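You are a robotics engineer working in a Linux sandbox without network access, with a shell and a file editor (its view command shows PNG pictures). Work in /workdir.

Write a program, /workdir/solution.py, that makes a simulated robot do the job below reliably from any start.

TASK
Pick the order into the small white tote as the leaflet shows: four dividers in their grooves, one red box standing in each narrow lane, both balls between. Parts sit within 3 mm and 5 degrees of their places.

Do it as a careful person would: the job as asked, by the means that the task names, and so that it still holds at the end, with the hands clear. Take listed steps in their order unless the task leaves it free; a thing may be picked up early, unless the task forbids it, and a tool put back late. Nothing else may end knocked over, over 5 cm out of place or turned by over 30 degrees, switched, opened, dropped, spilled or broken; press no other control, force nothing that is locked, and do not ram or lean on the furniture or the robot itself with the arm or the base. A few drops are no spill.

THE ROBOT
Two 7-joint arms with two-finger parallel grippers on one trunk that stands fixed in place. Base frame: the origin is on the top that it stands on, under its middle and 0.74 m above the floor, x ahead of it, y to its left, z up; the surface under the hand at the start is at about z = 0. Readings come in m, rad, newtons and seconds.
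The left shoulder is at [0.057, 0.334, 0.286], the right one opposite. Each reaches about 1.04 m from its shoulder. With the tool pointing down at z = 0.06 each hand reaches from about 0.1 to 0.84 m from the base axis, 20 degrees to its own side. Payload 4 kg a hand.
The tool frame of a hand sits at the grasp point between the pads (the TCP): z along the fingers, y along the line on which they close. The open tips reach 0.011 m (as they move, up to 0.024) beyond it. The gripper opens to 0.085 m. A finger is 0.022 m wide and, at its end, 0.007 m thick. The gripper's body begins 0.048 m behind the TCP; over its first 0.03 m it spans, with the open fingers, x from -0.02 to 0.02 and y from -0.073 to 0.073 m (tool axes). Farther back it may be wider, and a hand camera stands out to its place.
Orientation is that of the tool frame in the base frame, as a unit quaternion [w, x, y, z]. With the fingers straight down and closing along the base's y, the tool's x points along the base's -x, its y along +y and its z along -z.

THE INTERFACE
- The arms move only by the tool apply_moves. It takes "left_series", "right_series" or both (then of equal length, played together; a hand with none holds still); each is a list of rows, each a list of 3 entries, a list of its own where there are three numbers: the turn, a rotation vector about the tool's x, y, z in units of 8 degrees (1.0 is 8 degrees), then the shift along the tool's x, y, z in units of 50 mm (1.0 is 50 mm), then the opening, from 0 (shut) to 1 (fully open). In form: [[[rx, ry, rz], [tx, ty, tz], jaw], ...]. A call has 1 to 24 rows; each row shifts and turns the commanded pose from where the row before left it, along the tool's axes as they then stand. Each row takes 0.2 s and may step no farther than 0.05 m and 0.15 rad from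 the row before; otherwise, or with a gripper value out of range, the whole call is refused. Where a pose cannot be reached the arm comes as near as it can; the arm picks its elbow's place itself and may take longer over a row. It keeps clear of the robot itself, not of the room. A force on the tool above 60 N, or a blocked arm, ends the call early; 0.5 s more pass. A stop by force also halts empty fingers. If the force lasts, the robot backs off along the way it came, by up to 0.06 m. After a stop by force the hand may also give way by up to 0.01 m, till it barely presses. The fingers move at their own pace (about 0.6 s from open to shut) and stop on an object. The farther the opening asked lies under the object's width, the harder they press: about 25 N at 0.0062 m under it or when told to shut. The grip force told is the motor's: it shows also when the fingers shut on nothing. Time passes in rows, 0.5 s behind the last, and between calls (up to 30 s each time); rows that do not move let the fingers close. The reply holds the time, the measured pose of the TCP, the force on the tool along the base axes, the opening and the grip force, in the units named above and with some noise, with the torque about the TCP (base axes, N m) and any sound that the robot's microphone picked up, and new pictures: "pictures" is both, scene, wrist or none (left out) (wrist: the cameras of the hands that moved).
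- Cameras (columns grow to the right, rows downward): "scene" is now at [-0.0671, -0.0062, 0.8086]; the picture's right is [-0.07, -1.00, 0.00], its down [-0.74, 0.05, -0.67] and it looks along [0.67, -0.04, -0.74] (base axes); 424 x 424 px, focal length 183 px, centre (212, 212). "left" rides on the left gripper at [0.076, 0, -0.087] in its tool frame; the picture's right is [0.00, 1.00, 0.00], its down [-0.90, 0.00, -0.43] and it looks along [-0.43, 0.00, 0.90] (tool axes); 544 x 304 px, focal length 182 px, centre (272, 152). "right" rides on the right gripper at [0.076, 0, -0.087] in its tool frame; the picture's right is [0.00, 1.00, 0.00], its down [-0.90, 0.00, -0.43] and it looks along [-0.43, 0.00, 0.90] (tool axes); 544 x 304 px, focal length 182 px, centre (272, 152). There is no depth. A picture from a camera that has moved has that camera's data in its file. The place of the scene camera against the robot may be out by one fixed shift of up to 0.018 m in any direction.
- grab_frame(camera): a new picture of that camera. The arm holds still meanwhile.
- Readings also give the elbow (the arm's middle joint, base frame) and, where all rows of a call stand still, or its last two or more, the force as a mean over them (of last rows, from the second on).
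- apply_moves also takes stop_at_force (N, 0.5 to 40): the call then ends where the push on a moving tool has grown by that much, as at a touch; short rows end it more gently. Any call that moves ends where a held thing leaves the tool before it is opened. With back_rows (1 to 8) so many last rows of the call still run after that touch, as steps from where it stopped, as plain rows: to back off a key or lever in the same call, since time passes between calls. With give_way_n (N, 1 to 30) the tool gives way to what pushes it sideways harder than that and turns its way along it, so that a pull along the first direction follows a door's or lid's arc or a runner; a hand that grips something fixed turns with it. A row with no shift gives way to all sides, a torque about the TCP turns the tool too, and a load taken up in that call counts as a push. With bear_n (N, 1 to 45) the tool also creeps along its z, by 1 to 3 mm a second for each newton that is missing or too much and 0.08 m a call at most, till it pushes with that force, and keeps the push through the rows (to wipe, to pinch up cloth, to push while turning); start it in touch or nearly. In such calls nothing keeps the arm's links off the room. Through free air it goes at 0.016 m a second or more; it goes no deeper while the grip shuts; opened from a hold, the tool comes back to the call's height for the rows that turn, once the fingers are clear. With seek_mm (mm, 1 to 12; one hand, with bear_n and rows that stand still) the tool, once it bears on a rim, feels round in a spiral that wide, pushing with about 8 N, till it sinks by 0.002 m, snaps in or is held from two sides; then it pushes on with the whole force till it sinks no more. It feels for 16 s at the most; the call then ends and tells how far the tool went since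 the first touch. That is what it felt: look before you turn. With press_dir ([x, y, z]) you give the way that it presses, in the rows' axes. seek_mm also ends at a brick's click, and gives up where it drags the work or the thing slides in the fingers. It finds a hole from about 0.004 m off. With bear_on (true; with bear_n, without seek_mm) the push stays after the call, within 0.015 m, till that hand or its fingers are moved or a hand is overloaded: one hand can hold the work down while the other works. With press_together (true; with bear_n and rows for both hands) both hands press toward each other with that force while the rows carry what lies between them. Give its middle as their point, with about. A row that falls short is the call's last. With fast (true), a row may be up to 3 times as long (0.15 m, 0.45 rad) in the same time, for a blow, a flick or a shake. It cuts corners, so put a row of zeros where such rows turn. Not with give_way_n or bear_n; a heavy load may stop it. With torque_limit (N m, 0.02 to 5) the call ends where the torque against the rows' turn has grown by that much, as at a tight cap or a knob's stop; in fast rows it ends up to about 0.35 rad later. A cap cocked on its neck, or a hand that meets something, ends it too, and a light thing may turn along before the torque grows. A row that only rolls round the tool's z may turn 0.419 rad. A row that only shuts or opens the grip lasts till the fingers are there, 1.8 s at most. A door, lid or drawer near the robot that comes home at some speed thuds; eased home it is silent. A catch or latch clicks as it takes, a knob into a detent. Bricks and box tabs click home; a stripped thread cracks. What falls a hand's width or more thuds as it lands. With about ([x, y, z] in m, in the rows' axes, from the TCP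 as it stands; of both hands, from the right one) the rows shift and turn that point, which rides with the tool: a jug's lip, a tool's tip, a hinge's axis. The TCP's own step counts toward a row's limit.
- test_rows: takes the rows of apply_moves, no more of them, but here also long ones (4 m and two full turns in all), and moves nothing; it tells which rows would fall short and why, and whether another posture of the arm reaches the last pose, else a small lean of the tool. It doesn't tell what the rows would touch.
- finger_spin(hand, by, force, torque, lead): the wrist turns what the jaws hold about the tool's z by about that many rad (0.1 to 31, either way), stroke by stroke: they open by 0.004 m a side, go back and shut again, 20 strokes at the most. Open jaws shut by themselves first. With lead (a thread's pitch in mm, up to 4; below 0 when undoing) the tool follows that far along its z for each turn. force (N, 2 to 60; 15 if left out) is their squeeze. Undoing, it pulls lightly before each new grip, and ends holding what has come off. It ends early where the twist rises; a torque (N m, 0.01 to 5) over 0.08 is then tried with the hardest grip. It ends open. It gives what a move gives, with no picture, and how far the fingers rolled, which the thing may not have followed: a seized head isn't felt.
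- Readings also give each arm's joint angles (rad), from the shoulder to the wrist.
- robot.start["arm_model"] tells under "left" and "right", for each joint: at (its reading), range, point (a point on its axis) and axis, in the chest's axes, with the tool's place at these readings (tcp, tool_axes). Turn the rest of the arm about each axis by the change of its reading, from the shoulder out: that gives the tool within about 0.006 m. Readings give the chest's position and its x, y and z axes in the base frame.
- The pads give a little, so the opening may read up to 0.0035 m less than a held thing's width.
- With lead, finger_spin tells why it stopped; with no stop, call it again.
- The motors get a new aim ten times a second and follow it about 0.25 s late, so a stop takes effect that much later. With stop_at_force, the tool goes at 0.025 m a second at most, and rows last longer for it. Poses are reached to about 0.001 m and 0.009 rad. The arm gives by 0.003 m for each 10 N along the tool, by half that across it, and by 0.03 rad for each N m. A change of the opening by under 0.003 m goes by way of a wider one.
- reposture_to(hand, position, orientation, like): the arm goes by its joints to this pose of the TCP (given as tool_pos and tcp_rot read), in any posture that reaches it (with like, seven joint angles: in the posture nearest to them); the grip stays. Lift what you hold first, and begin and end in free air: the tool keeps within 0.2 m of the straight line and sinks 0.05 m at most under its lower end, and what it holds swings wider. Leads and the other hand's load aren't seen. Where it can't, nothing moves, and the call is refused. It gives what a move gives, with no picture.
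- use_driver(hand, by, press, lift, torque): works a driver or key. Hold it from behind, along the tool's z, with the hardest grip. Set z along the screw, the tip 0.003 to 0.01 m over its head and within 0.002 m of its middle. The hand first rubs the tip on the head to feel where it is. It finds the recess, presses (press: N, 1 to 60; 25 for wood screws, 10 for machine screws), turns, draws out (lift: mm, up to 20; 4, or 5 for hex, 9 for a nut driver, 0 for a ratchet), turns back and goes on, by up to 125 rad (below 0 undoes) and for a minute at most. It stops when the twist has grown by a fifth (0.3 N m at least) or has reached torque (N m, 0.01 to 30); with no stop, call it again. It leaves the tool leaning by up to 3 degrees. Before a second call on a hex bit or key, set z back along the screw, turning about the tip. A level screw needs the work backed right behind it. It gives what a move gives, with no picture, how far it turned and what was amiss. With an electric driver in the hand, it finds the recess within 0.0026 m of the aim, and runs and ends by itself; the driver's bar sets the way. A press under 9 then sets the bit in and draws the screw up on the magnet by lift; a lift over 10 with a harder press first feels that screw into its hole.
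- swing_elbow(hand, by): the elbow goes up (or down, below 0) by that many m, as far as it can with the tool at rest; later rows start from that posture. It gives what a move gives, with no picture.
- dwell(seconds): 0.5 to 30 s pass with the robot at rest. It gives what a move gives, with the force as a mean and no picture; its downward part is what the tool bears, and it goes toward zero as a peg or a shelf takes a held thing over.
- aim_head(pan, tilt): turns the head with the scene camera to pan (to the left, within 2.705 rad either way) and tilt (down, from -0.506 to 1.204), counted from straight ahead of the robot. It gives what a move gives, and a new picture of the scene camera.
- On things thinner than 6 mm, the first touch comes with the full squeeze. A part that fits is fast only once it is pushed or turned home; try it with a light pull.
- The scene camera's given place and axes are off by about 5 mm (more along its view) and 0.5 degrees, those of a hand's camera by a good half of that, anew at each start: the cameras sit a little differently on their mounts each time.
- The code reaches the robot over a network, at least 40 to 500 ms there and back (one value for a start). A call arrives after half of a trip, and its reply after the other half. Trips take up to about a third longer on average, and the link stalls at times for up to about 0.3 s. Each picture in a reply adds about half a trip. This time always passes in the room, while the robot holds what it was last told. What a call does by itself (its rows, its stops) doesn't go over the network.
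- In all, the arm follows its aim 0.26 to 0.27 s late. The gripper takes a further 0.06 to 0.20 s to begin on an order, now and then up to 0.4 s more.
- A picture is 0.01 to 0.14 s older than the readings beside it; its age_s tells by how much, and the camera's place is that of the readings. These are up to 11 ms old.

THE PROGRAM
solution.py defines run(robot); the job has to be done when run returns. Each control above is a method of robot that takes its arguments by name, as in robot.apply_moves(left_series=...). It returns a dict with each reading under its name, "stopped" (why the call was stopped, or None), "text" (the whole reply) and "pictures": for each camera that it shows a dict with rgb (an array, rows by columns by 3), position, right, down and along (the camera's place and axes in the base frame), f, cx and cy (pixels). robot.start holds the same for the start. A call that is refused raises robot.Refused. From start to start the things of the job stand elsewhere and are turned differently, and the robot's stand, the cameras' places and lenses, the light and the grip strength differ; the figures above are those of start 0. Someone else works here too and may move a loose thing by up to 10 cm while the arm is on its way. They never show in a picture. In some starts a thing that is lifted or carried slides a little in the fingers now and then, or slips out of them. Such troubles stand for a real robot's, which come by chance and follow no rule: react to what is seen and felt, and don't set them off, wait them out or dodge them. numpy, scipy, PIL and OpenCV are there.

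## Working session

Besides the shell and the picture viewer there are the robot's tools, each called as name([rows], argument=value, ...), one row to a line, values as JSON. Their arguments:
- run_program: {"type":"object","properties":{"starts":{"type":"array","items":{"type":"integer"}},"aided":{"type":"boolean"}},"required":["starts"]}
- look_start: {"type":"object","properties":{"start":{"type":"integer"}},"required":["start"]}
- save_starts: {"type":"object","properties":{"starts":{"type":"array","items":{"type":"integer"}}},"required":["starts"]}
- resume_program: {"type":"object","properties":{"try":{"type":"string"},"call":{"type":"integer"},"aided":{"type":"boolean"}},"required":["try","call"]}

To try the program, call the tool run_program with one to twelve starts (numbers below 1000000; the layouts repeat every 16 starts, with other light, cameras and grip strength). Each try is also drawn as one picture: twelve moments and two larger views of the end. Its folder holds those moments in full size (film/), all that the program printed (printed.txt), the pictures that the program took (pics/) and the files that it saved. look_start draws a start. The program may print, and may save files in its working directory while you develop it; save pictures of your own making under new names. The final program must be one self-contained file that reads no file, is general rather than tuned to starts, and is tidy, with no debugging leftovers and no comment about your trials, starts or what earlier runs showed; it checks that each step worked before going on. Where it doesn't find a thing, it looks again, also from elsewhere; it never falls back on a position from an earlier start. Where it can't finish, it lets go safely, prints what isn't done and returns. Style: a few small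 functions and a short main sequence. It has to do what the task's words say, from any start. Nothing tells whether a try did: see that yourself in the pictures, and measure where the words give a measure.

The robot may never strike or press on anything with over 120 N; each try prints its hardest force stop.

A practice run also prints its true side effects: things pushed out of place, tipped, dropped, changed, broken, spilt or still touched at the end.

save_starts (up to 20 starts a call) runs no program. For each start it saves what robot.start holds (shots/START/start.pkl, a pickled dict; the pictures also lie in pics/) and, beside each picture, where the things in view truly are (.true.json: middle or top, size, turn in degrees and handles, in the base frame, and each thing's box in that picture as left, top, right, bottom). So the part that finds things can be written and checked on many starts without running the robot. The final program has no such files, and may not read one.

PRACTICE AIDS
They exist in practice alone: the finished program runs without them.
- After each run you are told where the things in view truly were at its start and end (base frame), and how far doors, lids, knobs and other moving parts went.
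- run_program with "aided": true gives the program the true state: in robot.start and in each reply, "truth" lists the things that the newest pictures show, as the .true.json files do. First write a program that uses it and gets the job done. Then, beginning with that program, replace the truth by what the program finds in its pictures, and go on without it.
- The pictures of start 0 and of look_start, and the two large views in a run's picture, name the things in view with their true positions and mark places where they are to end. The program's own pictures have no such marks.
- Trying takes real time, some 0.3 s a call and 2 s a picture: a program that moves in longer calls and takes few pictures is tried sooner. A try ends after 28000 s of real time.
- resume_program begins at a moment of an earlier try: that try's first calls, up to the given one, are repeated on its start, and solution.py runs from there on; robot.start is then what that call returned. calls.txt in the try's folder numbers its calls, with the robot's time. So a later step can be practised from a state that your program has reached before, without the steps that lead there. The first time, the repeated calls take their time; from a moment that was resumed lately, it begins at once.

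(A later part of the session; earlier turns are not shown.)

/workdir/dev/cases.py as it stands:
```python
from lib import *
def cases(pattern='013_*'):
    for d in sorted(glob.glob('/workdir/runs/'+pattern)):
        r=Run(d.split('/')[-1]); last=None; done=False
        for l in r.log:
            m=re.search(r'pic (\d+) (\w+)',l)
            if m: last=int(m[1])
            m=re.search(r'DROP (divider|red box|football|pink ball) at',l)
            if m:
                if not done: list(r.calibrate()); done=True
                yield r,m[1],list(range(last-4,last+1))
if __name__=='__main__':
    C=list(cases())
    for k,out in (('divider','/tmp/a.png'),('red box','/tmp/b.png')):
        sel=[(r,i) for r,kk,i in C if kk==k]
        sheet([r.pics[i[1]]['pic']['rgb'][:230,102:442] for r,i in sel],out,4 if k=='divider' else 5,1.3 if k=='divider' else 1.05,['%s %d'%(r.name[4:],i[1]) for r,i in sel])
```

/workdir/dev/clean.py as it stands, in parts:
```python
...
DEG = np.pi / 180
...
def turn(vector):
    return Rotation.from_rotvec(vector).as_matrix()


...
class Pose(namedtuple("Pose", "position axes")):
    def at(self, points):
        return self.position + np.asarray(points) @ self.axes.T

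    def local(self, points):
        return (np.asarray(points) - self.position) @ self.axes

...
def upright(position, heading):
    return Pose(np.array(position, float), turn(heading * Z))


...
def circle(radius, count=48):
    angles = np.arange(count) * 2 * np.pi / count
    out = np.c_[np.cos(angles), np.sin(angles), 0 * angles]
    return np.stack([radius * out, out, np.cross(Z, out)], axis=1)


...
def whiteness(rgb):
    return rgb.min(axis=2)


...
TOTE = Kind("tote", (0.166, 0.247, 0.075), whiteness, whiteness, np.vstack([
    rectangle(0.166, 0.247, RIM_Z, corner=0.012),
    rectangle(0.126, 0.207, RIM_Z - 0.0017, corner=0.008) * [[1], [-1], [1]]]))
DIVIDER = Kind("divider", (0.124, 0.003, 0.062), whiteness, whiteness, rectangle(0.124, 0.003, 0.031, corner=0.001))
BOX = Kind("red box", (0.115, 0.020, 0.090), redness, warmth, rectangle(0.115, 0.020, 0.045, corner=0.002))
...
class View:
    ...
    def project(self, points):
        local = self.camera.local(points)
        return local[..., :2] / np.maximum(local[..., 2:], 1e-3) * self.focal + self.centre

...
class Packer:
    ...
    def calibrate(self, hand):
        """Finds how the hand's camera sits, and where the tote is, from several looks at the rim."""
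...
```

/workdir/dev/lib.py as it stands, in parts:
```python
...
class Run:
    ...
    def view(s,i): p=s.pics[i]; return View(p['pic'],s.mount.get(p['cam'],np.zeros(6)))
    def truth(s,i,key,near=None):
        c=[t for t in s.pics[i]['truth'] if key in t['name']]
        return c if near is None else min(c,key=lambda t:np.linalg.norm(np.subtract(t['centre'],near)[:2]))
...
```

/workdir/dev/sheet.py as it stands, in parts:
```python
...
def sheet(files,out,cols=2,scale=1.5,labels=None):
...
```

```bash
cd /workdir
cd dev; cat sheet.py; python cases.py; ls ../runs/015_start37 ../runs/015_start37/film; ls ../runs | grep 013 | tr '\n' ' '
```

```text
import sys, pickle
from PIL import Image, ImageDraw
def sheet(files,out,cols=2,scale=1.5,labels=None):
    ims=[Image.open(f).convert('RGB') if isinstance(f,str) else Image.fromarray(f) for f in files]
    w=int(max(i.width for i in ims)*scale); h=int(max(i.height for i in ims)*scale)
    W=Image.new('RGB',(w*cols,h*((len(ims)+cols-1)//cols)))
    for k,i in enumerate(ims):
        i=i.resize((int(i.width*scale),int(i.height*scale)),Image.LANCZOS)
        ImageDraw.Draw(i).text((3,3),labels[k] if labels else (files[k].split('/')[-1] if isinstance(files[k],str) else str(k)),fill=(255,0,255))
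        W.paste(i,(w*(k%cols),h*(k//cols)))
    W.save(out)
if __name__=='__main__':
    sheet(sys.argv[4:],sys.argv[1],int(sys.argv[2]),float(sys.argv[3]))
../runs/015_start37:
calls.txt
film
film.png
pics
printed.txt
solution.py

../runs/015_start37/film:
00_0s.png
01_16s.png
02_21s.png
03_32s.png
04_44s.png
05_55s.png
06_61s.png
07_73s.png
08_85s.png
09_97s.png
10_104s.png
11_115s.png
013_start16 013_start18 013_start19 013_start20 013_start21 013_start22 013_start23 013_start24 013_start26 013_start28 013_start29 013_start31 
```

View /tmp/a.png

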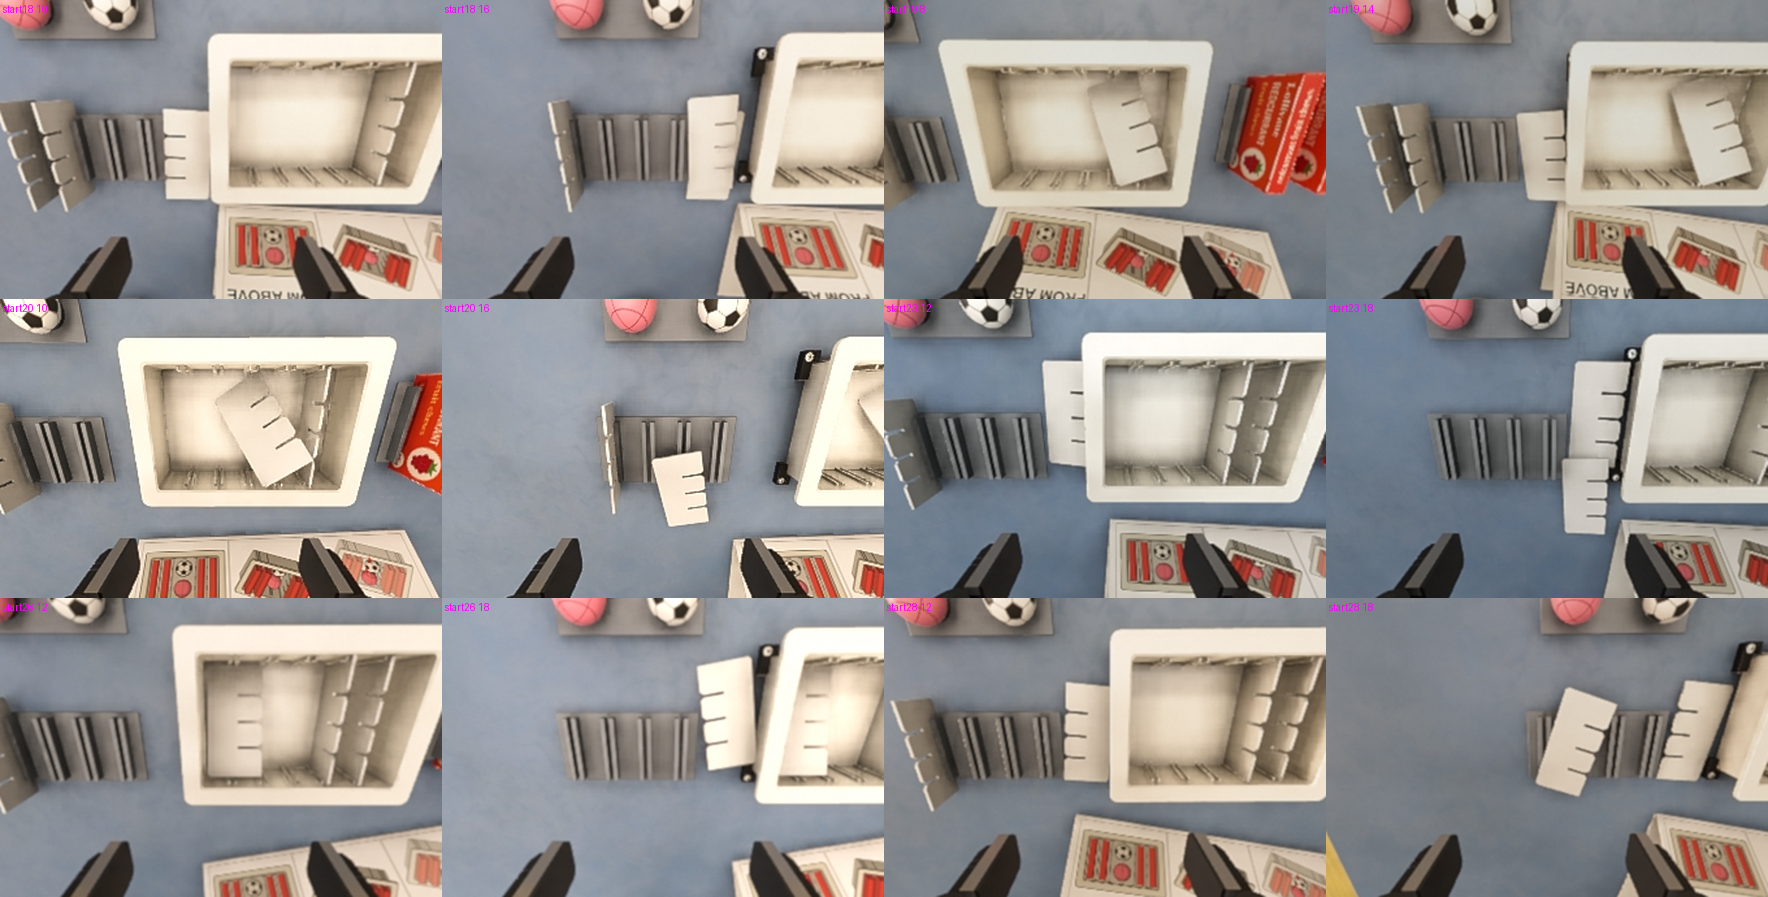

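View /tmp/b.png

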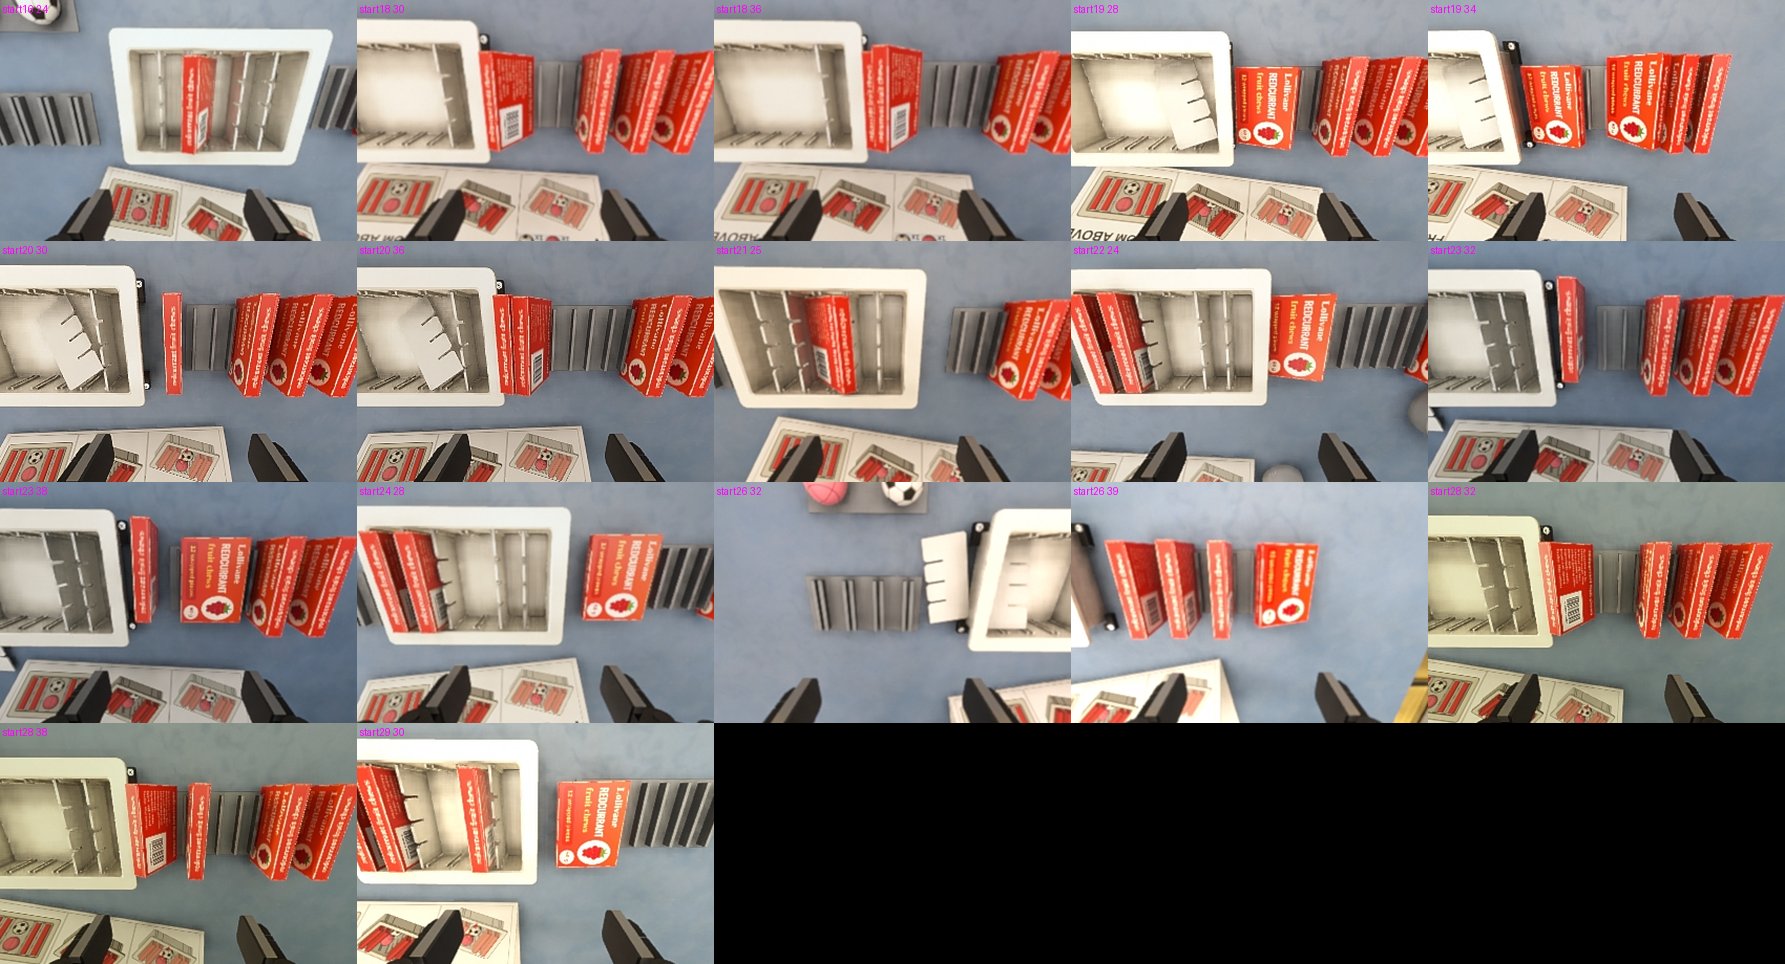

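```bash
cd /workdir/dev; cat > rect2.py <<'E'
from cases import *
def rect(r,i,z,box,k=3):
    t=r.truth(i,'tote')[0]; tote=upright(np.array(t['centre'])*[1,1,0],(t['yaw']-90)*DEG)
    x0,x1,y0,y1=box; xs=np.arange(x1,x0,-1/k); ys=np.arange(y1,y0,-1/k)
    g=tote.at(np.stack(np.broadcast_arrays(xs[:,None],ys[None],z),-1)/1000); v=r.view(i); px=v.project(g).astype(np.float32)
    im=(cv2.remap(v.rgb,px[...,0],px[...,1],cv2.INTER_CUBIC).clip(0,1)*255).astype(np.uint8)
    for x in range(x0//20*20,x1,20):
        for y in range(y0//20*20,y1,20):
            cv2.circle(im,(int((y1-y)*k),int((x1-x)*k)),1,(0,255,0),-1)
        cv2.putText(im,str(x),(0,int((x1-x)*k)),0,.35,(255,255,0))
    for y in range(y0//20*20,y1,20): cv2.putText(im,str(y),(int((y1-y)*k)-8,10),0,.35,(255,255,0))
    return im
if __name__=='__main__':
    r=Run('013_start26'); list(r.calibrate()); r2=Run('013_start29'); list(r2.calibrate())
    i2=[i for rr,k,i in cases('013_start29') if k=='red box'][0]
    sheet([rect(r,19,4,(-140,180,90,390)),rect(r2,i2[0],4,(-140,180,-410,-110))],'/tmp/a.png',2,1)
E
python rect2.py
```

```text
(no output)
```

View /tmp/a.png

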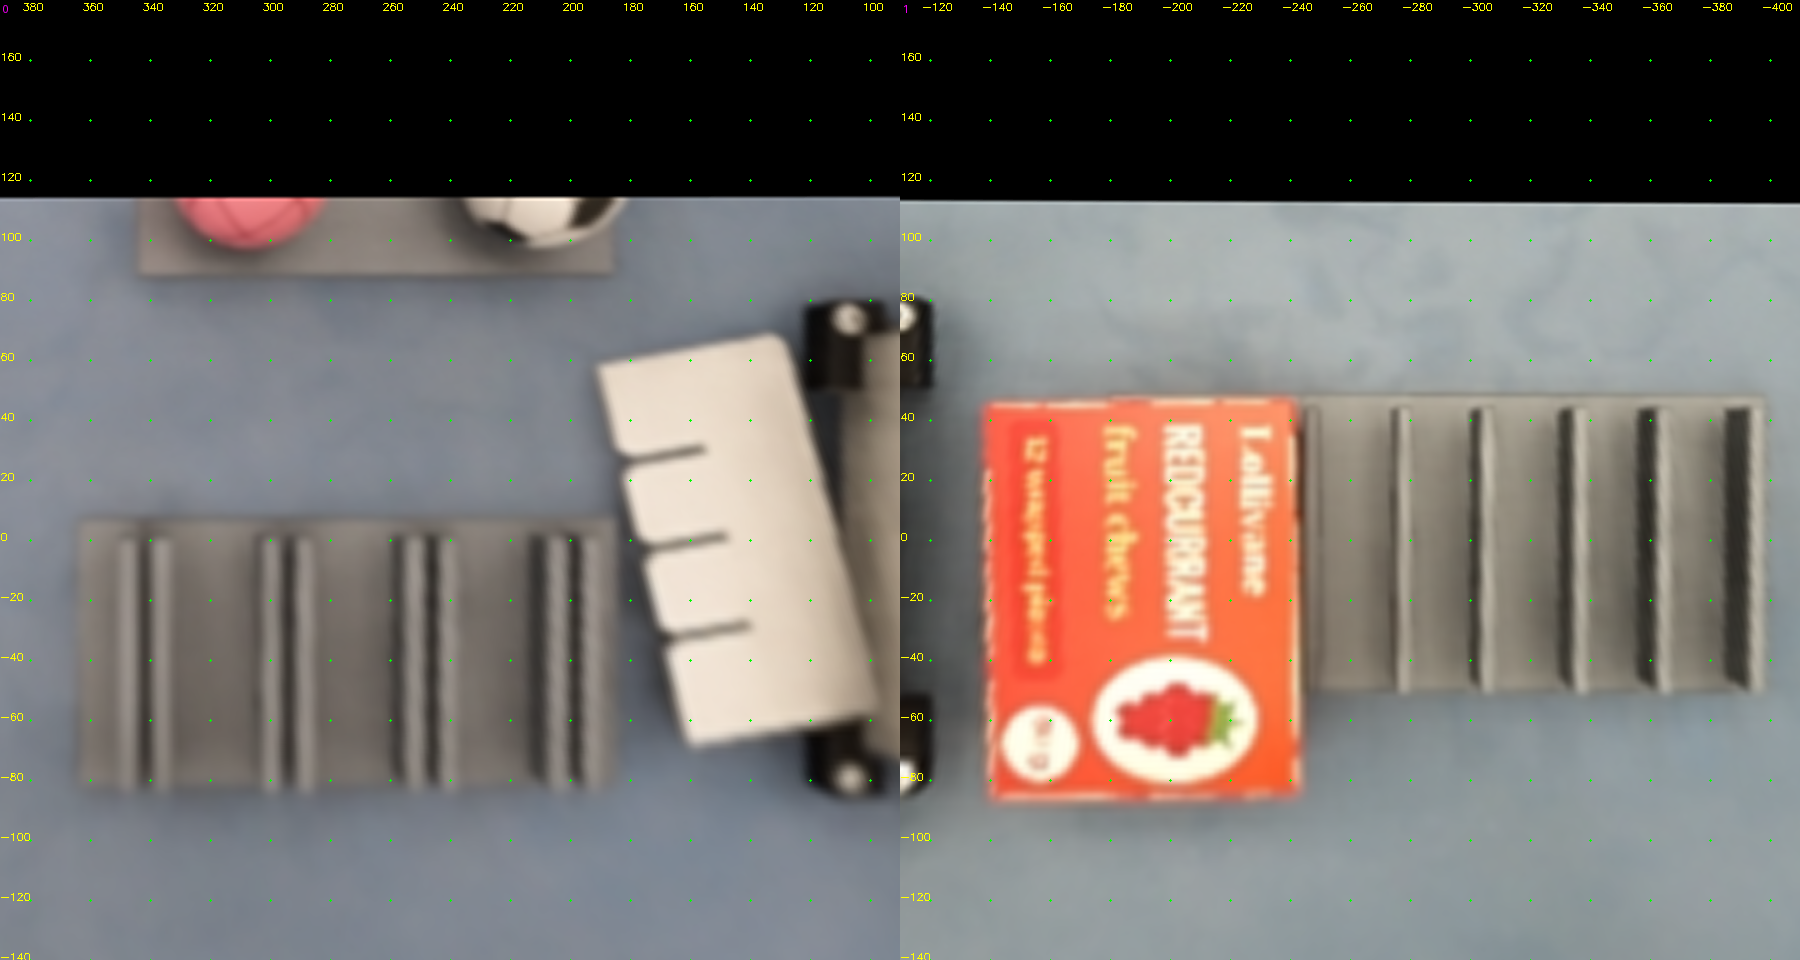

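```bash
cd /workdir
cd dev; cat > srch.py <<'E'
from cases import *

def corners(kind, pose):
    return pose.at(np.array(np.meshgrid(*[[-.5, .5]] * 3)).reshape(3, -1).T * kind.size)

def clues(view, kind, known):
    """Maps of how well each pixel fits a face of the part, and a slot in it."""
    tone = kind.colour(view.rgb)
    if kind is BOX:
        like = cv2.morphologyEx((tone > 0.15).astype(np.float32), cv2.MORPH_CLOSE, np.ones((5, 5)))
        pale = whiteness(view.rgb) > 1.2 * np.median(whiteness(view.rgb))
    else:
        like = (tone > 1.2 * np.median(tone)).astype(np.float32)
        pale = 0
    face = np.where(like > 0, 1, -1 + 0.7 * pale).astype(np.float32)
    face[view.rgb.max(axis=2) < 0.25] = -0.3
    for other, pose in known:
        if other.colour is kind.colour:
            mask = np.zeros(face.shape, np.uint8)
            cv2.fillConvexPoly(mask, cv2.convexHull(view.project(corners(other, pose)).round().astype(np.int32)), 1)
            face[mask > 0] = np.minimum(face[mask > 0], 0) if kind is BOX else 0
    groove = cv2.morphologyEx(tone, cv2.MORPH_BLACKHAT, np.ones((5, 5)))
    slot = np.clip(groove / 0.08, 0, 1) * (kind is DIVIDER)
    return face, slot

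SLOTS = np.array([[x, 0, z] for x in (-0.029, 0, 0.029) for z in (0.004, 0.011, 0.018, 0.025)])
def faces(kind):
    out = []
    for axis in ([1] if kind is DIVIDER else [0, 1, 2]):
        counts = [1 if k == axis else 2 if k == 1 else 6 for k in range(3)]
        if kind is DIVIDER: counts = [8, 1, 5]
        grid = np.array(np.meshgrid(*[np.linspace(-.47, .47, n) for n in counts])).reshape(3, -1).T
        grid[:, axis] = 0.5
        out.append((axis, grid * kind.size))
    return out

def search(views, kind, middle, span, known, N=30000, seed=0):
    rng = np.random.default_rng(seed)
    maps = [clues(v, kind, known) for v in views]
    F = faces(kind)
    def read(view, image, pts):
        px = view.project(pts).round().astype(int)
        return image[px[..., 1].clip(0, image.shape[0] - 1), px[..., 0].clip(0, image.shape[1] - 1)]
    def score(P, R, blur):
        total = np.zeros(len(P))
        for view, (face, slot) in zip(views, maps):
            face = cv2.GaussianBlur(face - slot, (0, 0), blur); slot = cv2.GaussianBlur(slot, (0, 0), blur) * (1 + blur)
            face[[0, -1]] = face[:, [0, -1]] = 0
            sight = np.einsum("nij,ni->nj", R, view.camera.position - P); d = np.linalg.norm(sight, axis=1)
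            for axis, grid in F:
                pts = P[:, None] + (grid[None] * np.sign(sight)[:, None]) @ R.transpose(0, 2, 1)
                area = np.abs(sight[:, axis]) / d * kind.size[1] / kind.size[axis] * (0.28 / d) ** 2
                total += area * read(view, face, pts).mean(axis=1)
            if kind is DIVIDER:
                total += area * read(view, slot, P[:, None] + SLOTS @ R.transpose(0, 2, 1)).mean(axis=1)
        low = P[:, 2] - np.abs(R[:, 2]) @ kind.size / 2
        return total / len(views) + 30 * np.minimum(low, 0)
    P = middle + rng.uniform(-1, 1, (N, 3)) * span
    R = Rotation.from_euler("ZYX", np.c_[rng.uniform(-np.pi, np.pi, N), rng.normal(0, 0.3, N), rng.uniform(-1.8, 1.8, N)]).as_matrix()
    P[:, 2] = np.abs(R[:, 2]) @ kind.size / 2 + rng.exponential(0.015, N)
    keep = np.argsort(-score(P, R, 3))[:300]; P, R = P[keep], R[keep]
    for t in np.geomspace(1, 0.08, 30):
        n = len(P); k = 3000 // n
        step = rng.normal(0, t, (n, k, 6)) * (rng.random((n, k, 6)) < 0.5); step[:, 0] = 0
        P2 = (P[:, None] + 0.008 * step[..., :3]).reshape(-1, 3)
        R2 = (R[:, None] @ turn(0.2 * step[..., 3:].reshape(-1, 3)).reshape(n, k, 3, 3)).reshape(-1, 3, 3)
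        s = score(P2, R2, 0.4 + 2.5 * t).reshape(n, k)
        best = (s.argmax(axis=1) + np.arange(n) * k)[np.argsort(-s.max(axis=1))[:int(n * 0.9)]]
        P, R = P2[best], R2[best]
    return float(s.max()), Pose(P[0], R[0])

def draw(view, kind, pose, pad=25):
    c = view.project(corners(kind, pose)); im = cv2.resize((view.rgb * 255).astype(np.uint8), None, fx=2, fy=2, interpolation=cv2.INTER_CUBIC)
    q = ((c + .5) * 2).astype(int)
    for a in range(8):
        for b in (1, 2, 4):
            if not a & b: cv2.line(im, tuple(q[a].tolist()), tuple(q[a | b].tolist()), (0, 255, 0), 1)
    if kind is DIVIDER:
        for p in view.project(pose.at(SLOTS)): cv2.circle(im, tuple(((p + .5) * 2).astype(int).tolist()), 1, (0, 0, 255), -1)
    m = q.mean(0).astype(int); x0 = int(np.clip(m[0] - 150, 0, im.shape[1] - 300)); y0 = int(np.clip(m[1] - 130, 0, im.shape[0] - 260))
    return im[y0:y0 + 260, x0:x0 + 300]

if __name__ == '__main__':
    want = sys.argv[1]; ims = []; lab = []
    for r, k, idx in cases():
        if k != want: continue
        kind = DIVIDER if k == 'divider' else BOX
        t = r.truth(idx[1], 'tote')[0]; tote = upright(np.array(t['centre']) * [1, 1, 0], (t['yaw'] - 90) * DEG)
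        known = [(TOTE, Pose(tote.position + 0.0375 * Z, tote.axes))]; stray = []
        for t in {tuple(t['centre']): t for i in idx for t in r.truth(i, k)}.values():
            q = tote.local(t['centre'])
            standing = abs(t['tilt']) < 5 and (abs(q[1]) > 0.19 or abs(abs(q[1]) - 0.07) < .02 or abs(abs(q[1]) - .035) < .003) and abs(q[2] - (0.036 if kind is DIVIDER else 0.05)) < 0.002
            if standing: known.append((kind, upright(t['centre'], (t['yaw'] - (90 if kind is DIVIDER else 0)) * DEG)))
            else: stray.append(t)
        views = [r.view(i) for i in idx]; mid = views[1].camera.position * [1, 1, 0] - 0.042 * tote.axes[:, 0]
        t0 = time.time(); s, p = search(views, kind, mid, 0.12, known)
        e = min([(p.position - t['centre']) * 1000 for t in stray], key=np.linalg.norm) if stray else None
        print(r.name[4:], idx[1], '%.2f' % s, tote.local(p.position) * 1000, 'err', e, 'up', tote.axes.T @ p.axes[:, 2], 'n', len(stray), '%.0fs' % (time.time() - t0))
        ims.append(draw(views[1], kind, p)); lab.append('%s %d' % (r.name[4:], idx[1]))
    sheet(ims, '/tmp/a.png', 6, 1, lab)
E
python srch.py divider
```

```text
start18 10 1.37 [-48.2 159.    4.6] err [-1.2  1.   0.6] up [0.1 1.  0.1] n 1 5s
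start18 16 1.40 [-32.2 161.7   9.7] err [-0.2 -0.3  1.7] up [ 0.1 -1.  -0.1] n 2 5s
start19 8 1.15 [  1.3 -53.   34.9] err [ 1.3 -1.   0.9] up [ 0.3 -1.  -0.1] n 1 5s
start19 14 1.20 [-42.9 145.5  13. ] err [ 2.1 -3.5  4. ] up [ 0.  -1.   0.1] n 2 5s
start20 10 1.14 [ -0.2 -14.2  38.5] err [0.8 0.8 2.5] up [ 0.5 -0.8 -0. ] n 1 5s
start20 16 1.13 [-92.6 250.6  20.1] err [0.4 0.6 1.1] up [ 0.2 -1.   0.1] n 2 5s
start23 12 1.18 [  4.7 148.3  11.7] err [ 0.7 -0.7  2.7] up [-0.  -1.   0.2] n 1 4s
start23 18 1.51 [  4.6 149.7  11.7] err [0.6 0.7 2.7] up [-0.  -1.   0.2] n 2 5s
start26 12 1.22 [ 0.  66.7 31.4] err [ 0.  -0.3  2.4] up [ 0. -1. -0.] n 1 4s
start26 18 1.58 [  2.5 149.3  11.2] err [0.5 1.3 2.2] up [-0.2  1.  -0.1] n 2 5s
start28 12 1.41 [-21.5 150.2   8.3] err [0.5 0.2 4.3] up [ 0.1  1.  -0. ] n 1 4s
start28 18 1.80 [-30.8 307.3  25.4] err [0.2 0.3 1.4] up [-0.3 -0.9  0. ] n 2 4s
```

View /tmp/a.png

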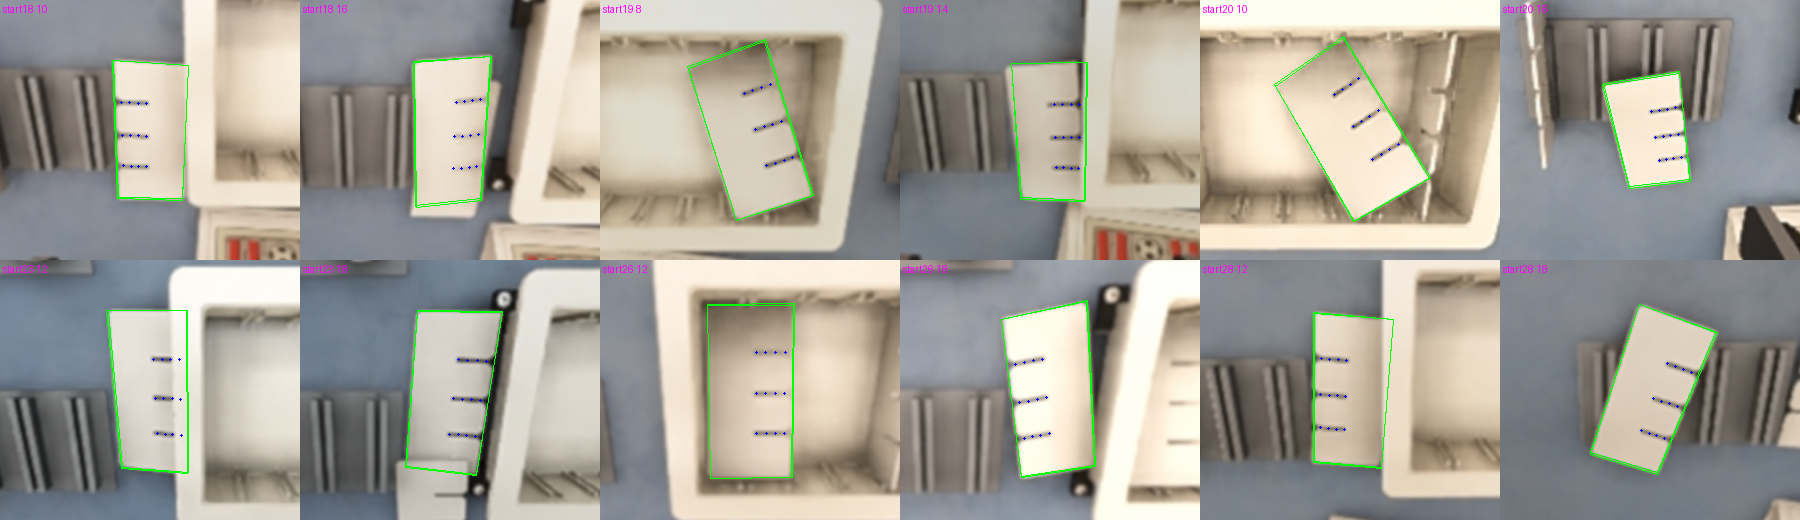

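```bash
cd /workdir/dev; python srch.py "red box"
```

```text
start16 24 0.29 [ 0.2 25.3 46.8] err [ 1.2  8.3 -4.2] up [-0.   0.5  0.9] n 4 5s
start18 30 0.81 [   4.5 -306.3   95.3] err [ 4.5 11.7 45.3] up [-1. -0.  0.] n 4 6s
start18 36 0.59 [  -1.5 -160.8   50.3] err [ 1.5 -7.8  6.3] up [-0.   0.7  0.8] n 4 5s
start19 28 0.78 [   9.2 -300.9   93.9] err [ 9.2 16.1 43.9] up [-1. -0. -0.] n 4 6s
start19 34 0.99 [  -2.1 -323.3   77.9] err [-2.1  4.7 26.9] up [-1.   0.1 -0.1] n 4 7s
start20 30 0.85 [   6.2 -301.3   95.1] err [ 7.2 16.7 45.1] up [ 1. -0. -0.] n 4 5s
start20 36 0.61 [   0.2 -148.1   49. ] err [ 0.2 -4.1  3. ] up [0.  0.7 0.7] n 4 5s
start21 25 0.34 [-2.4 -2.5 43.6] err [-2.4  0.5 -2.4] up [ 0.  -0.6  0.8] n 4 7s
start22 24 0.54 [   3.  -165.6   25.5] err [ 3.   1.8 -0.5] up [ 0.1  0.9 -0.3] n 4 6s
start23 32 0.85 [   9.3 -304.6   89. ] err [ 9.3 12.4 39. ] up [ 1.  -0.  -0.1] n 4 6s
start23 38 0.98 [   9.1 -270.4  104.5] err [ 9.1 46.6 54.5] up [ 1. -0. -0.] n 4 5s
start24 28 0.59 [   0.6 -205.    29.7] err [-0.4 -1.  -4.3] up [-0.  -1.   0.2] n 4 5s
start26 32 0.04 [157.4 318.5  60.1] err [160.4 528.5  10.1] up [ 0.1 -0.2  1. ] n 4 5s
start26 39 0.83 [   8.6 -260.1   91.5] err [10.6  2.9 41.5] up [-1. -0. -0.] n 4 5s
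start28 32 0.86 [   3.8 -305.    88. ] err [ 3.8 13.  38. ] up [-1.  -0.   0.1] n 4 5s
start28 38 0.64 [  12.3 -170.8   62.3] err [ 12.3 -18.8  18.3] up [ 1. -0. -0.] n 4 5s
start29 30 0.67 [ -14.5 -197.6   31.4] err [-2.5 -0.6 -2.6] up [ 0.  -1.   0.1] n 4 6s
```

View /tmp/a.png

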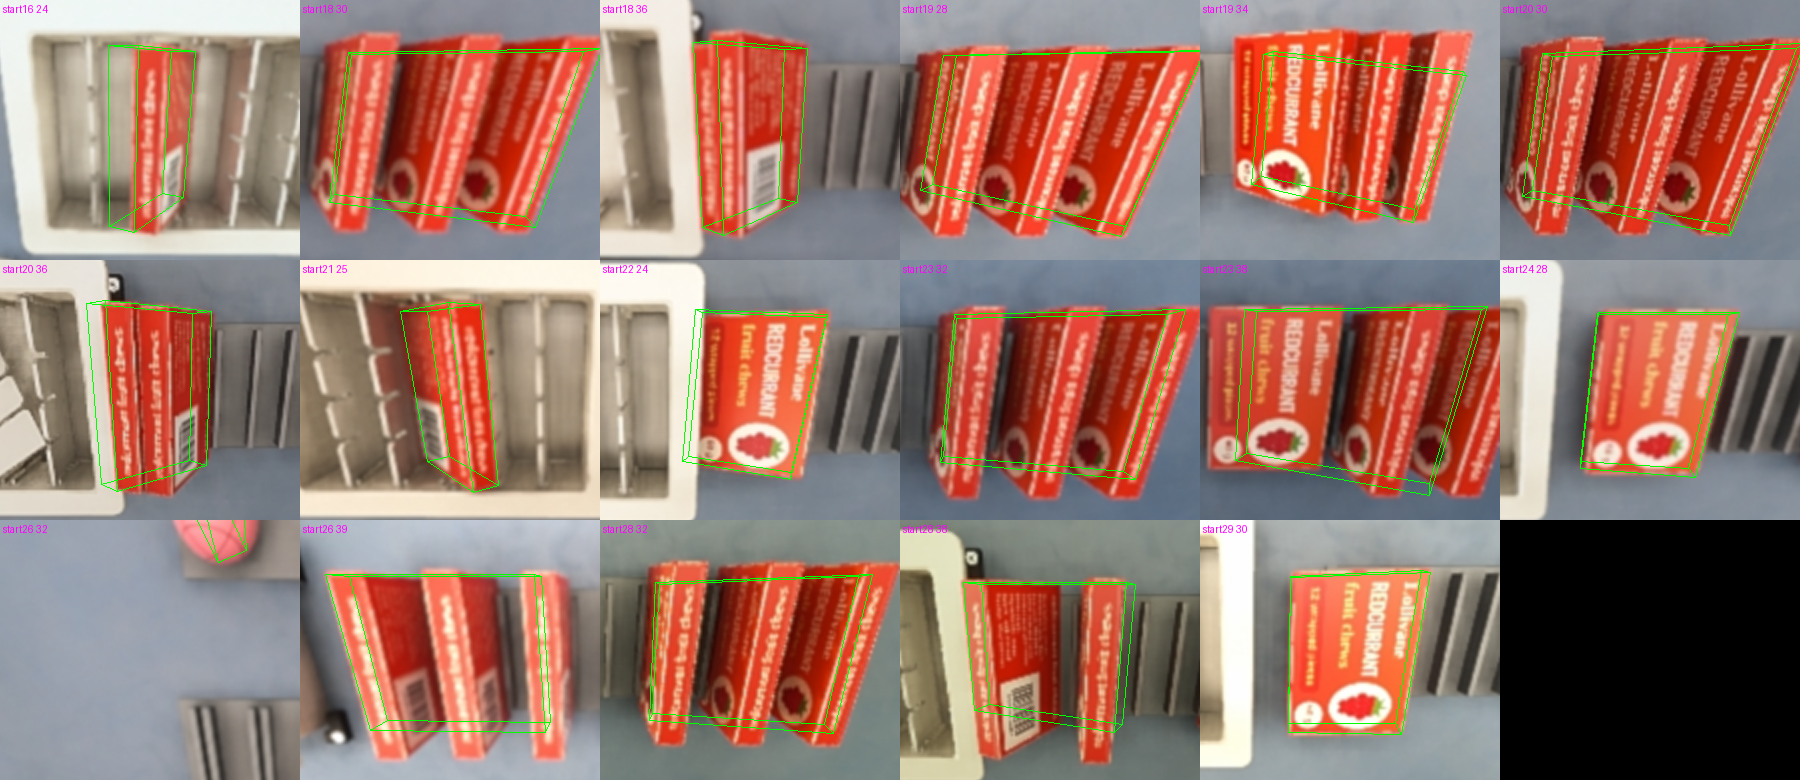

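```bash
cd /workdir/dev; cat > srch.py <<'E'
from cases import *

def corners(size, pose):
    return pose.at(np.array(np.meshgrid(*[[-.5, .5]] * 3)).reshape(3, -1).T * size)

def depth_map(view, blocks):
    """How far along the view the nearest of these (size, pose) blocks is, at each pixel."""
    rows, cols = np.indices(view.rgb.shape[:2])
    rays = np.dstack([(np.dstack([cols, rows]) - view.centre) / view.focal, np.ones(rows.shape)]) @ view.camera.axes.T
    depth = np.full(rows.shape, 9.0)
    for size, pose in blocks:
        slope = 1 / (rays @ pose.axes + 1e-9)
        middle, half = -pose.local(view.camera.position) * slope, np.abs(slope) * size / 2
        near, far = (middle - half).max(axis=2), (middle + half).min(axis=2)
        depth = np.minimum(depth, np.where(near < far, near, 9))
    return depth

def tote_blocks(tote):
    out = []
    for s in (1, -1):
        for size, at in (((.02, .247, .004), (s * .073, 0, .073)), ((.166, .02, .004), (0, s * .1135, .073)), ((.003, .213, .075), (s * .0645, 0, .0375)), ((.132, .003, .075), (0, s * .105, .0375))):
            out.append((TOTE, np.array(size), Pose(tote.at(at), tote.axes)))
    out.append((TOTE, np.array([.13, .21, .004]), Pose(tote.at([0, 0, .002]), tote.axes)))
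    return out

def clues(view, kind, known):
    tone = kind.colour(view.rgb)
    if kind is BOX:
        like = cv2.morphologyEx((tone > 0.15).astype(np.float32), cv2.MORPH_CLOSE, np.ones((5, 5)))
        for c in cv2.findContours(like.astype(np.uint8), cv2.RETR_EXTERNAL, cv2.CHAIN_APPROX_SIMPLE)[0]:
            pass
    else:
        like = (tone > 1.2 * np.median(tone)).astype(np.float32)
    face = 2 * like - 1
    face[(view.rgb.max(axis=2) < 0.25) & (like == 0)] = -0.3
    face[depth_map(view, [(s + 0.002, p) for k, s, p in known if k.colour is kind.colour]) < 9] = 0
    groove = cv2.morphologyEx(tone, cv2.MORPH_BLACKHAT, np.ones((5, 5)))
    slot = np.clip(groove / 0.08, 0, 1) * (kind is DIVIDER)
    return face.astype(np.float32), slot, depth_map(view, [(s, p) for k, s, p in known])

SLOTS = np.array([[x, 0, z] for x in (-0.029, 0, 0.029) for z in (0.004, 0.011, 0.018, 0.025)])
def faces(kind):
    out = []
    for axis in ([1] if kind is DIVIDER else [0, 1, 2]):
        counts = [1 if k == axis else 2 if k == 1 else 6 for k in range(3)]
        if kind is DIVIDER: counts = [8, 1, 5]
        grid = np.array(np.meshgrid(*[np.linspace(-.48, .48, n) if n > 2 else np.linspace(-.35, .35, n) for n in counts])).reshape(3, -1).T
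        grid[:, axis] = 0.5
        out.append((axis, grid * kind.size))
    return out

def search(views, kind, middle, span, known, N=30000, seed=0):
    rng = np.random.default_rng(seed)
    maps = [clues(v, kind, known) for v in views]
    F = faces(kind)
    def read(view, image, depth, pts):
        loc = view.camera.local(pts)
        px = (loc[..., :2] / loc[..., 2:] * view.focal + view.centre).round().astype(int)
        at = px[..., 1].clip(0, image.shape[0] - 1), px[..., 0].clip(0, image.shape[1] - 1)
        return np.where(loc[..., 2] < depth[at] + 0.002, image[at], -0.1).mean(axis=1)
    def score(P, R, blur):
        total = np.zeros(len(P))
        for view, (face, slot, depth) in zip(views, maps):
            face = cv2.GaussianBlur(face - slot, (0, 0), blur); slot = cv2.GaussianBlur(slot, (0, 0), blur) * (1 + blur)
            face[[0, -1]] = face[:, [0, -1]] = 0
            sight = np.einsum("nij,ni->nj", R, view.camera.position - P); d = np.linalg.norm(sight, axis=1)
            for axis, grid in F:
                pts = P[:, None] + (grid[None] * np.sign(sight)[:, None]) @ R.transpose(0, 2, 1)
                area = np.abs(sight[:, axis]) / d * kind.size[1] / kind.size[axis] * (0.28 / d) ** 2
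                total += area * read(view, face, depth, pts)
            if kind is DIVIDER:
                total += area * read(view, slot, depth, P[:, None] + SLOTS @ R.transpose(0, 2, 1))
        low = P[:, 2] - np.abs(R[:, 2]) @ kind.size / 2
        return total / len(views) + 30 * np.minimum(low, 0)
    P = middle + rng.uniform(-1, 1, (N, 3)) * span
    R = Rotation.from_euler("ZYX", np.c_[rng.uniform(-np.pi, np.pi, N), rng.normal(0, 0.3, N), rng.uniform(-1.8, 1.8, N)]).as_matrix()
    P[:, 2] = np.abs(R[:, 2]) @ kind.size / 2 + rng.exponential(0.015, N)
    keep = np.argsort(-score(P, R, 3))[:300]; P, R = P[keep], R[keep]
    for t in np.geomspace(1, 0.08, 30):
        n = len(P); k = 3000 // n
        step = rng.normal(0, t, (n, k, 6)) * (rng.random((n, k, 6)) < 0.5); step[:, 0] = 0
        P2 = (P[:, None] + 0.008 * step[..., :3]).reshape(-1, 3)
        R2 = (R[:, None] @ turn(0.2 * step[..., 3:].reshape(-1, 3)).reshape(n, k, 3, 3)).reshape(-1, 3, 3)
        s = score(P2, R2, 0.4 + 2.5 * t).reshape(n, k)
        best = (s.argmax(axis=1) + np.arange(n) * k)[np.argsort(-s.max(axis=1))[:int(n * 0.9)]]
        P, R = P2[best], R2[best]
    return float(s.max()), Pose(P[0], R[0])

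def draw(view, kind, pose, pad=25):
    c = view.project(corners(kind.size, pose)); im = cv2.resize((view.rgb * 255).astype(np.uint8), None, fx=2, fy=2, interpolation=cv2.INTER_CUBIC)
    q = ((c + .5) * 2).astype(int)
    for a in range(8):
        for b in (1, 2, 4):
            if not a & b: cv2.line(im, tuple(q[a].tolist()), tuple(q[a | b].tolist()), (0, 255, 0), 1)
    if kind is DIVIDER:
        for p in view.project(pose.at(SLOTS)): cv2.circle(im, tuple(((p + .5) * 2).astype(int).tolist()), 1, (0, 0, 255), -1)
    m = q.mean(0).astype(int); x0 = int(np.clip(m[0] - 150, 0, im.shape[1] - 300)); y0 = int(np.clip(m[1] - 130, 0, im.shape[0] - 260))
    return im[y0:y0 + 260, x0:x0 + 300]

def scene(r, idx):
    t = r.truth(idx[1], 'tote')[0]; tote = upright(np.array(t['centre']) * [1, 1, 0], (t['yaw'] - 90) * DEG)
    known = tote_blocks(tote); stray = []
    for kk in (DIVIDER, BOX):
        for t in {tuple(np.round(t['centre'], 2)): t for i in idx for t in r.truth(i, kk.name)}.values():
            q = tote.local(t['centre']); ys = (0.035, 0.07) if kk is DIVIDER else (0.0525, 0.0875)
            standing = (abs(q[1]) > 0.2 or min(abs(abs(q[1]) - y) for y in ys) < .003) and abs(q[2] - (0.036 if kk is DIVIDER else 0.05)) < 0.0008
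            if standing: known.append((kk, np.array(kk.size), upright(t['centre'], (t['yaw'] - (90 if kk is DIVIDER else 0)) * DEG)))
            else: stray.append((kk, t))
    return tote, known, stray

if __name__ == '__main__':
    want = sys.argv[1]; ims = []; lab = []
    for r, k, idx in cases():
        if k != want: continue
        kind = DIVIDER if k == 'divider' else BOX
        tote, known, stray = scene(r, idx); stray = [t for kk, t in stray if kk is kind]
        views = [r.view(i) for i in idx]; mid = views[1].camera.position * [1, 1, 0] - 0.042 * tote.axes[:, 0]
        t0 = time.time(); s, p = search(views, kind, mid, 0.12, known)
        t = min(stray, key=lambda t: np.linalg.norm(p.position - t['centre'])) if stray else None
        print(r.name[4:], idx[1], '%.2f' % s, tote.local(p.position) * 1000, 'err', t and (p.position - t['centre']) * 1000, 'tilt %.0f' % (np.arccos(abs(p.axes[2, 1])) / DEG), t and t['tilt'], 'n', len(stray), '%.0fs' % (time.time() - t0))
        ims.append(draw(views[1], kind, p)); lab.append('%s %d' % (r.name[4:], idx[1]))
    sheet(ims, sys.argv[2], 6, 1, lab)
E
python srch.py "red box" /tmp/a.png > /tmp/o1 & python srch.py divider /tmp/b.png > /tmp/o2; wait; cat /tmp/o1 /tmp/o2
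```

```text
start16 24 0.28 [-0.5 17.5 48.1] err [ 0.5  0.5 -2.9] tilt 70 112 n 1 8s
start18 30 0.44 [  -2.8 -153.6   44.2] err [-0.8 -0.6  0.2] tilt 61 120 n 1 8s
start18 36 0.56 [  -2.2 -159.8   48.1] err [ 0.8 -6.8  4.1] tilt 49 120 n 2 8s
start19 28 0.60 [  -8.9 -169.    25.8] err [ 0.1  1.  -0.2] tilt 21 22 n 1 9s
start19 34 0.57 [  -8.7 -169.9   27. ] err [0.3 0.1 1. ] tilt 23 22 n 2 9s
start20 30 0.30 [   0.5 -163.6   45.6] err [0.5 0.4 0.6] tilt 89 90 n 1 9s
start20 36 0.58 [  -0.1 -155.    50.1] err [ 1.9 10.   3.1] tilt 54 110 n 2 10s
start21 25 0.37 [-1.5 -2.9 44.8] err [-1.5  0.1 -1.2] tilt 50 131 n 1 9s
start22 24 0.54 [   2.8 -164.3   25.2] err [ 3.8  2.9 -0.8] tilt 15 22 n 1 10s
start23 32 0.26 [  17.2 -148.5   46. ] err [0.2 2.5 1. ] tilt 87 90 n 1 10s
start23 38 0.69 [  10.5 -212.3   85.9] err [ 9.5 30.7 51.9] tilt 1 0 n 2 8s
start24 28 0.55 [   1.2 -204.9   27.4] err [ 0.2 -0.9 -6.6] tilt 10 0 n 1 8s
start26 32 0.04 [160.5 307.9  61.3] err None tilt 74 None n 0 8s
start26 39 0.57 [  -2.7 -406.6   19.2] err [-0.7  1.4 -7.8] tilt 11 23 n 1 7s
start28 32 0.40 [   0.5 -151.9   44.7] err [0.5 0.1 0.7] tilt 63 119 n 1 7s
start28 38 0.37 [   0.  -152.1   44.5] err [ 0.  -0.1  0.5] tilt 62 119 n 1 7s
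start29 30 0.60 [ -14.7 -198.3   27.6] err [-2.7 -1.3 -6.4] tilt 4 0 n 1 7s
start18 10 1.28 [-48.2 158.    5.4] err [-1.2  0.   1.4] tilt 4 85 n 1 10s
start18 16 1.35 [-32.3 161.1   9.8] err [-0.3 -0.9  1.8] tilt 9 95 n 2 9s
start19 8 1.13 [  1.5 -52.8  35.2] err [ 1.5 -0.8  1.2] tilt 22 95 n 1 10s
start19 14 1.15 [-43.4 145.3  13. ] err [ 1.6 -3.7  4. ] tilt 11 75 n 2 11s
start20 10 1.12 [ -0.1 -14.4  38.5] err [0.9 0.6 2.5] tilt 26 90 n 1 11s
start20 16 1.08 [-93.2 250.6  19.9] err [-0.2  0.6  0.9] tilt 15 87 n 2 10s
start23 12 1.12 [  4.3 149.    9.1] err [ 0.3 -0.   0.1] tilt 11 76 n 1 10s
start23 18 1.52 [  4.6 150.2  10.5] err [0.6 1.2 1.5] tilt 12 76 n 2 9s
start26 12 1.20 [ 0.1 66.6 31.1] err [ 0.1 -0.4  2.1] tilt 19 90 n 1 11s
start26 18 1.53 [  2.6 149.4   9.3] err [0.6 1.4 0.3] tilt 6 90 n 2 9s
start28 12 1.33 [-21.7 149.9   5.9] err [ 0.3 -0.1  1.9] tilt 1 85 n 1 9s
start28 18 1.74 [-30.7 307.1  25.9] err [0.3 0.1 1.9] tilt 1 90 n 2 8s
```

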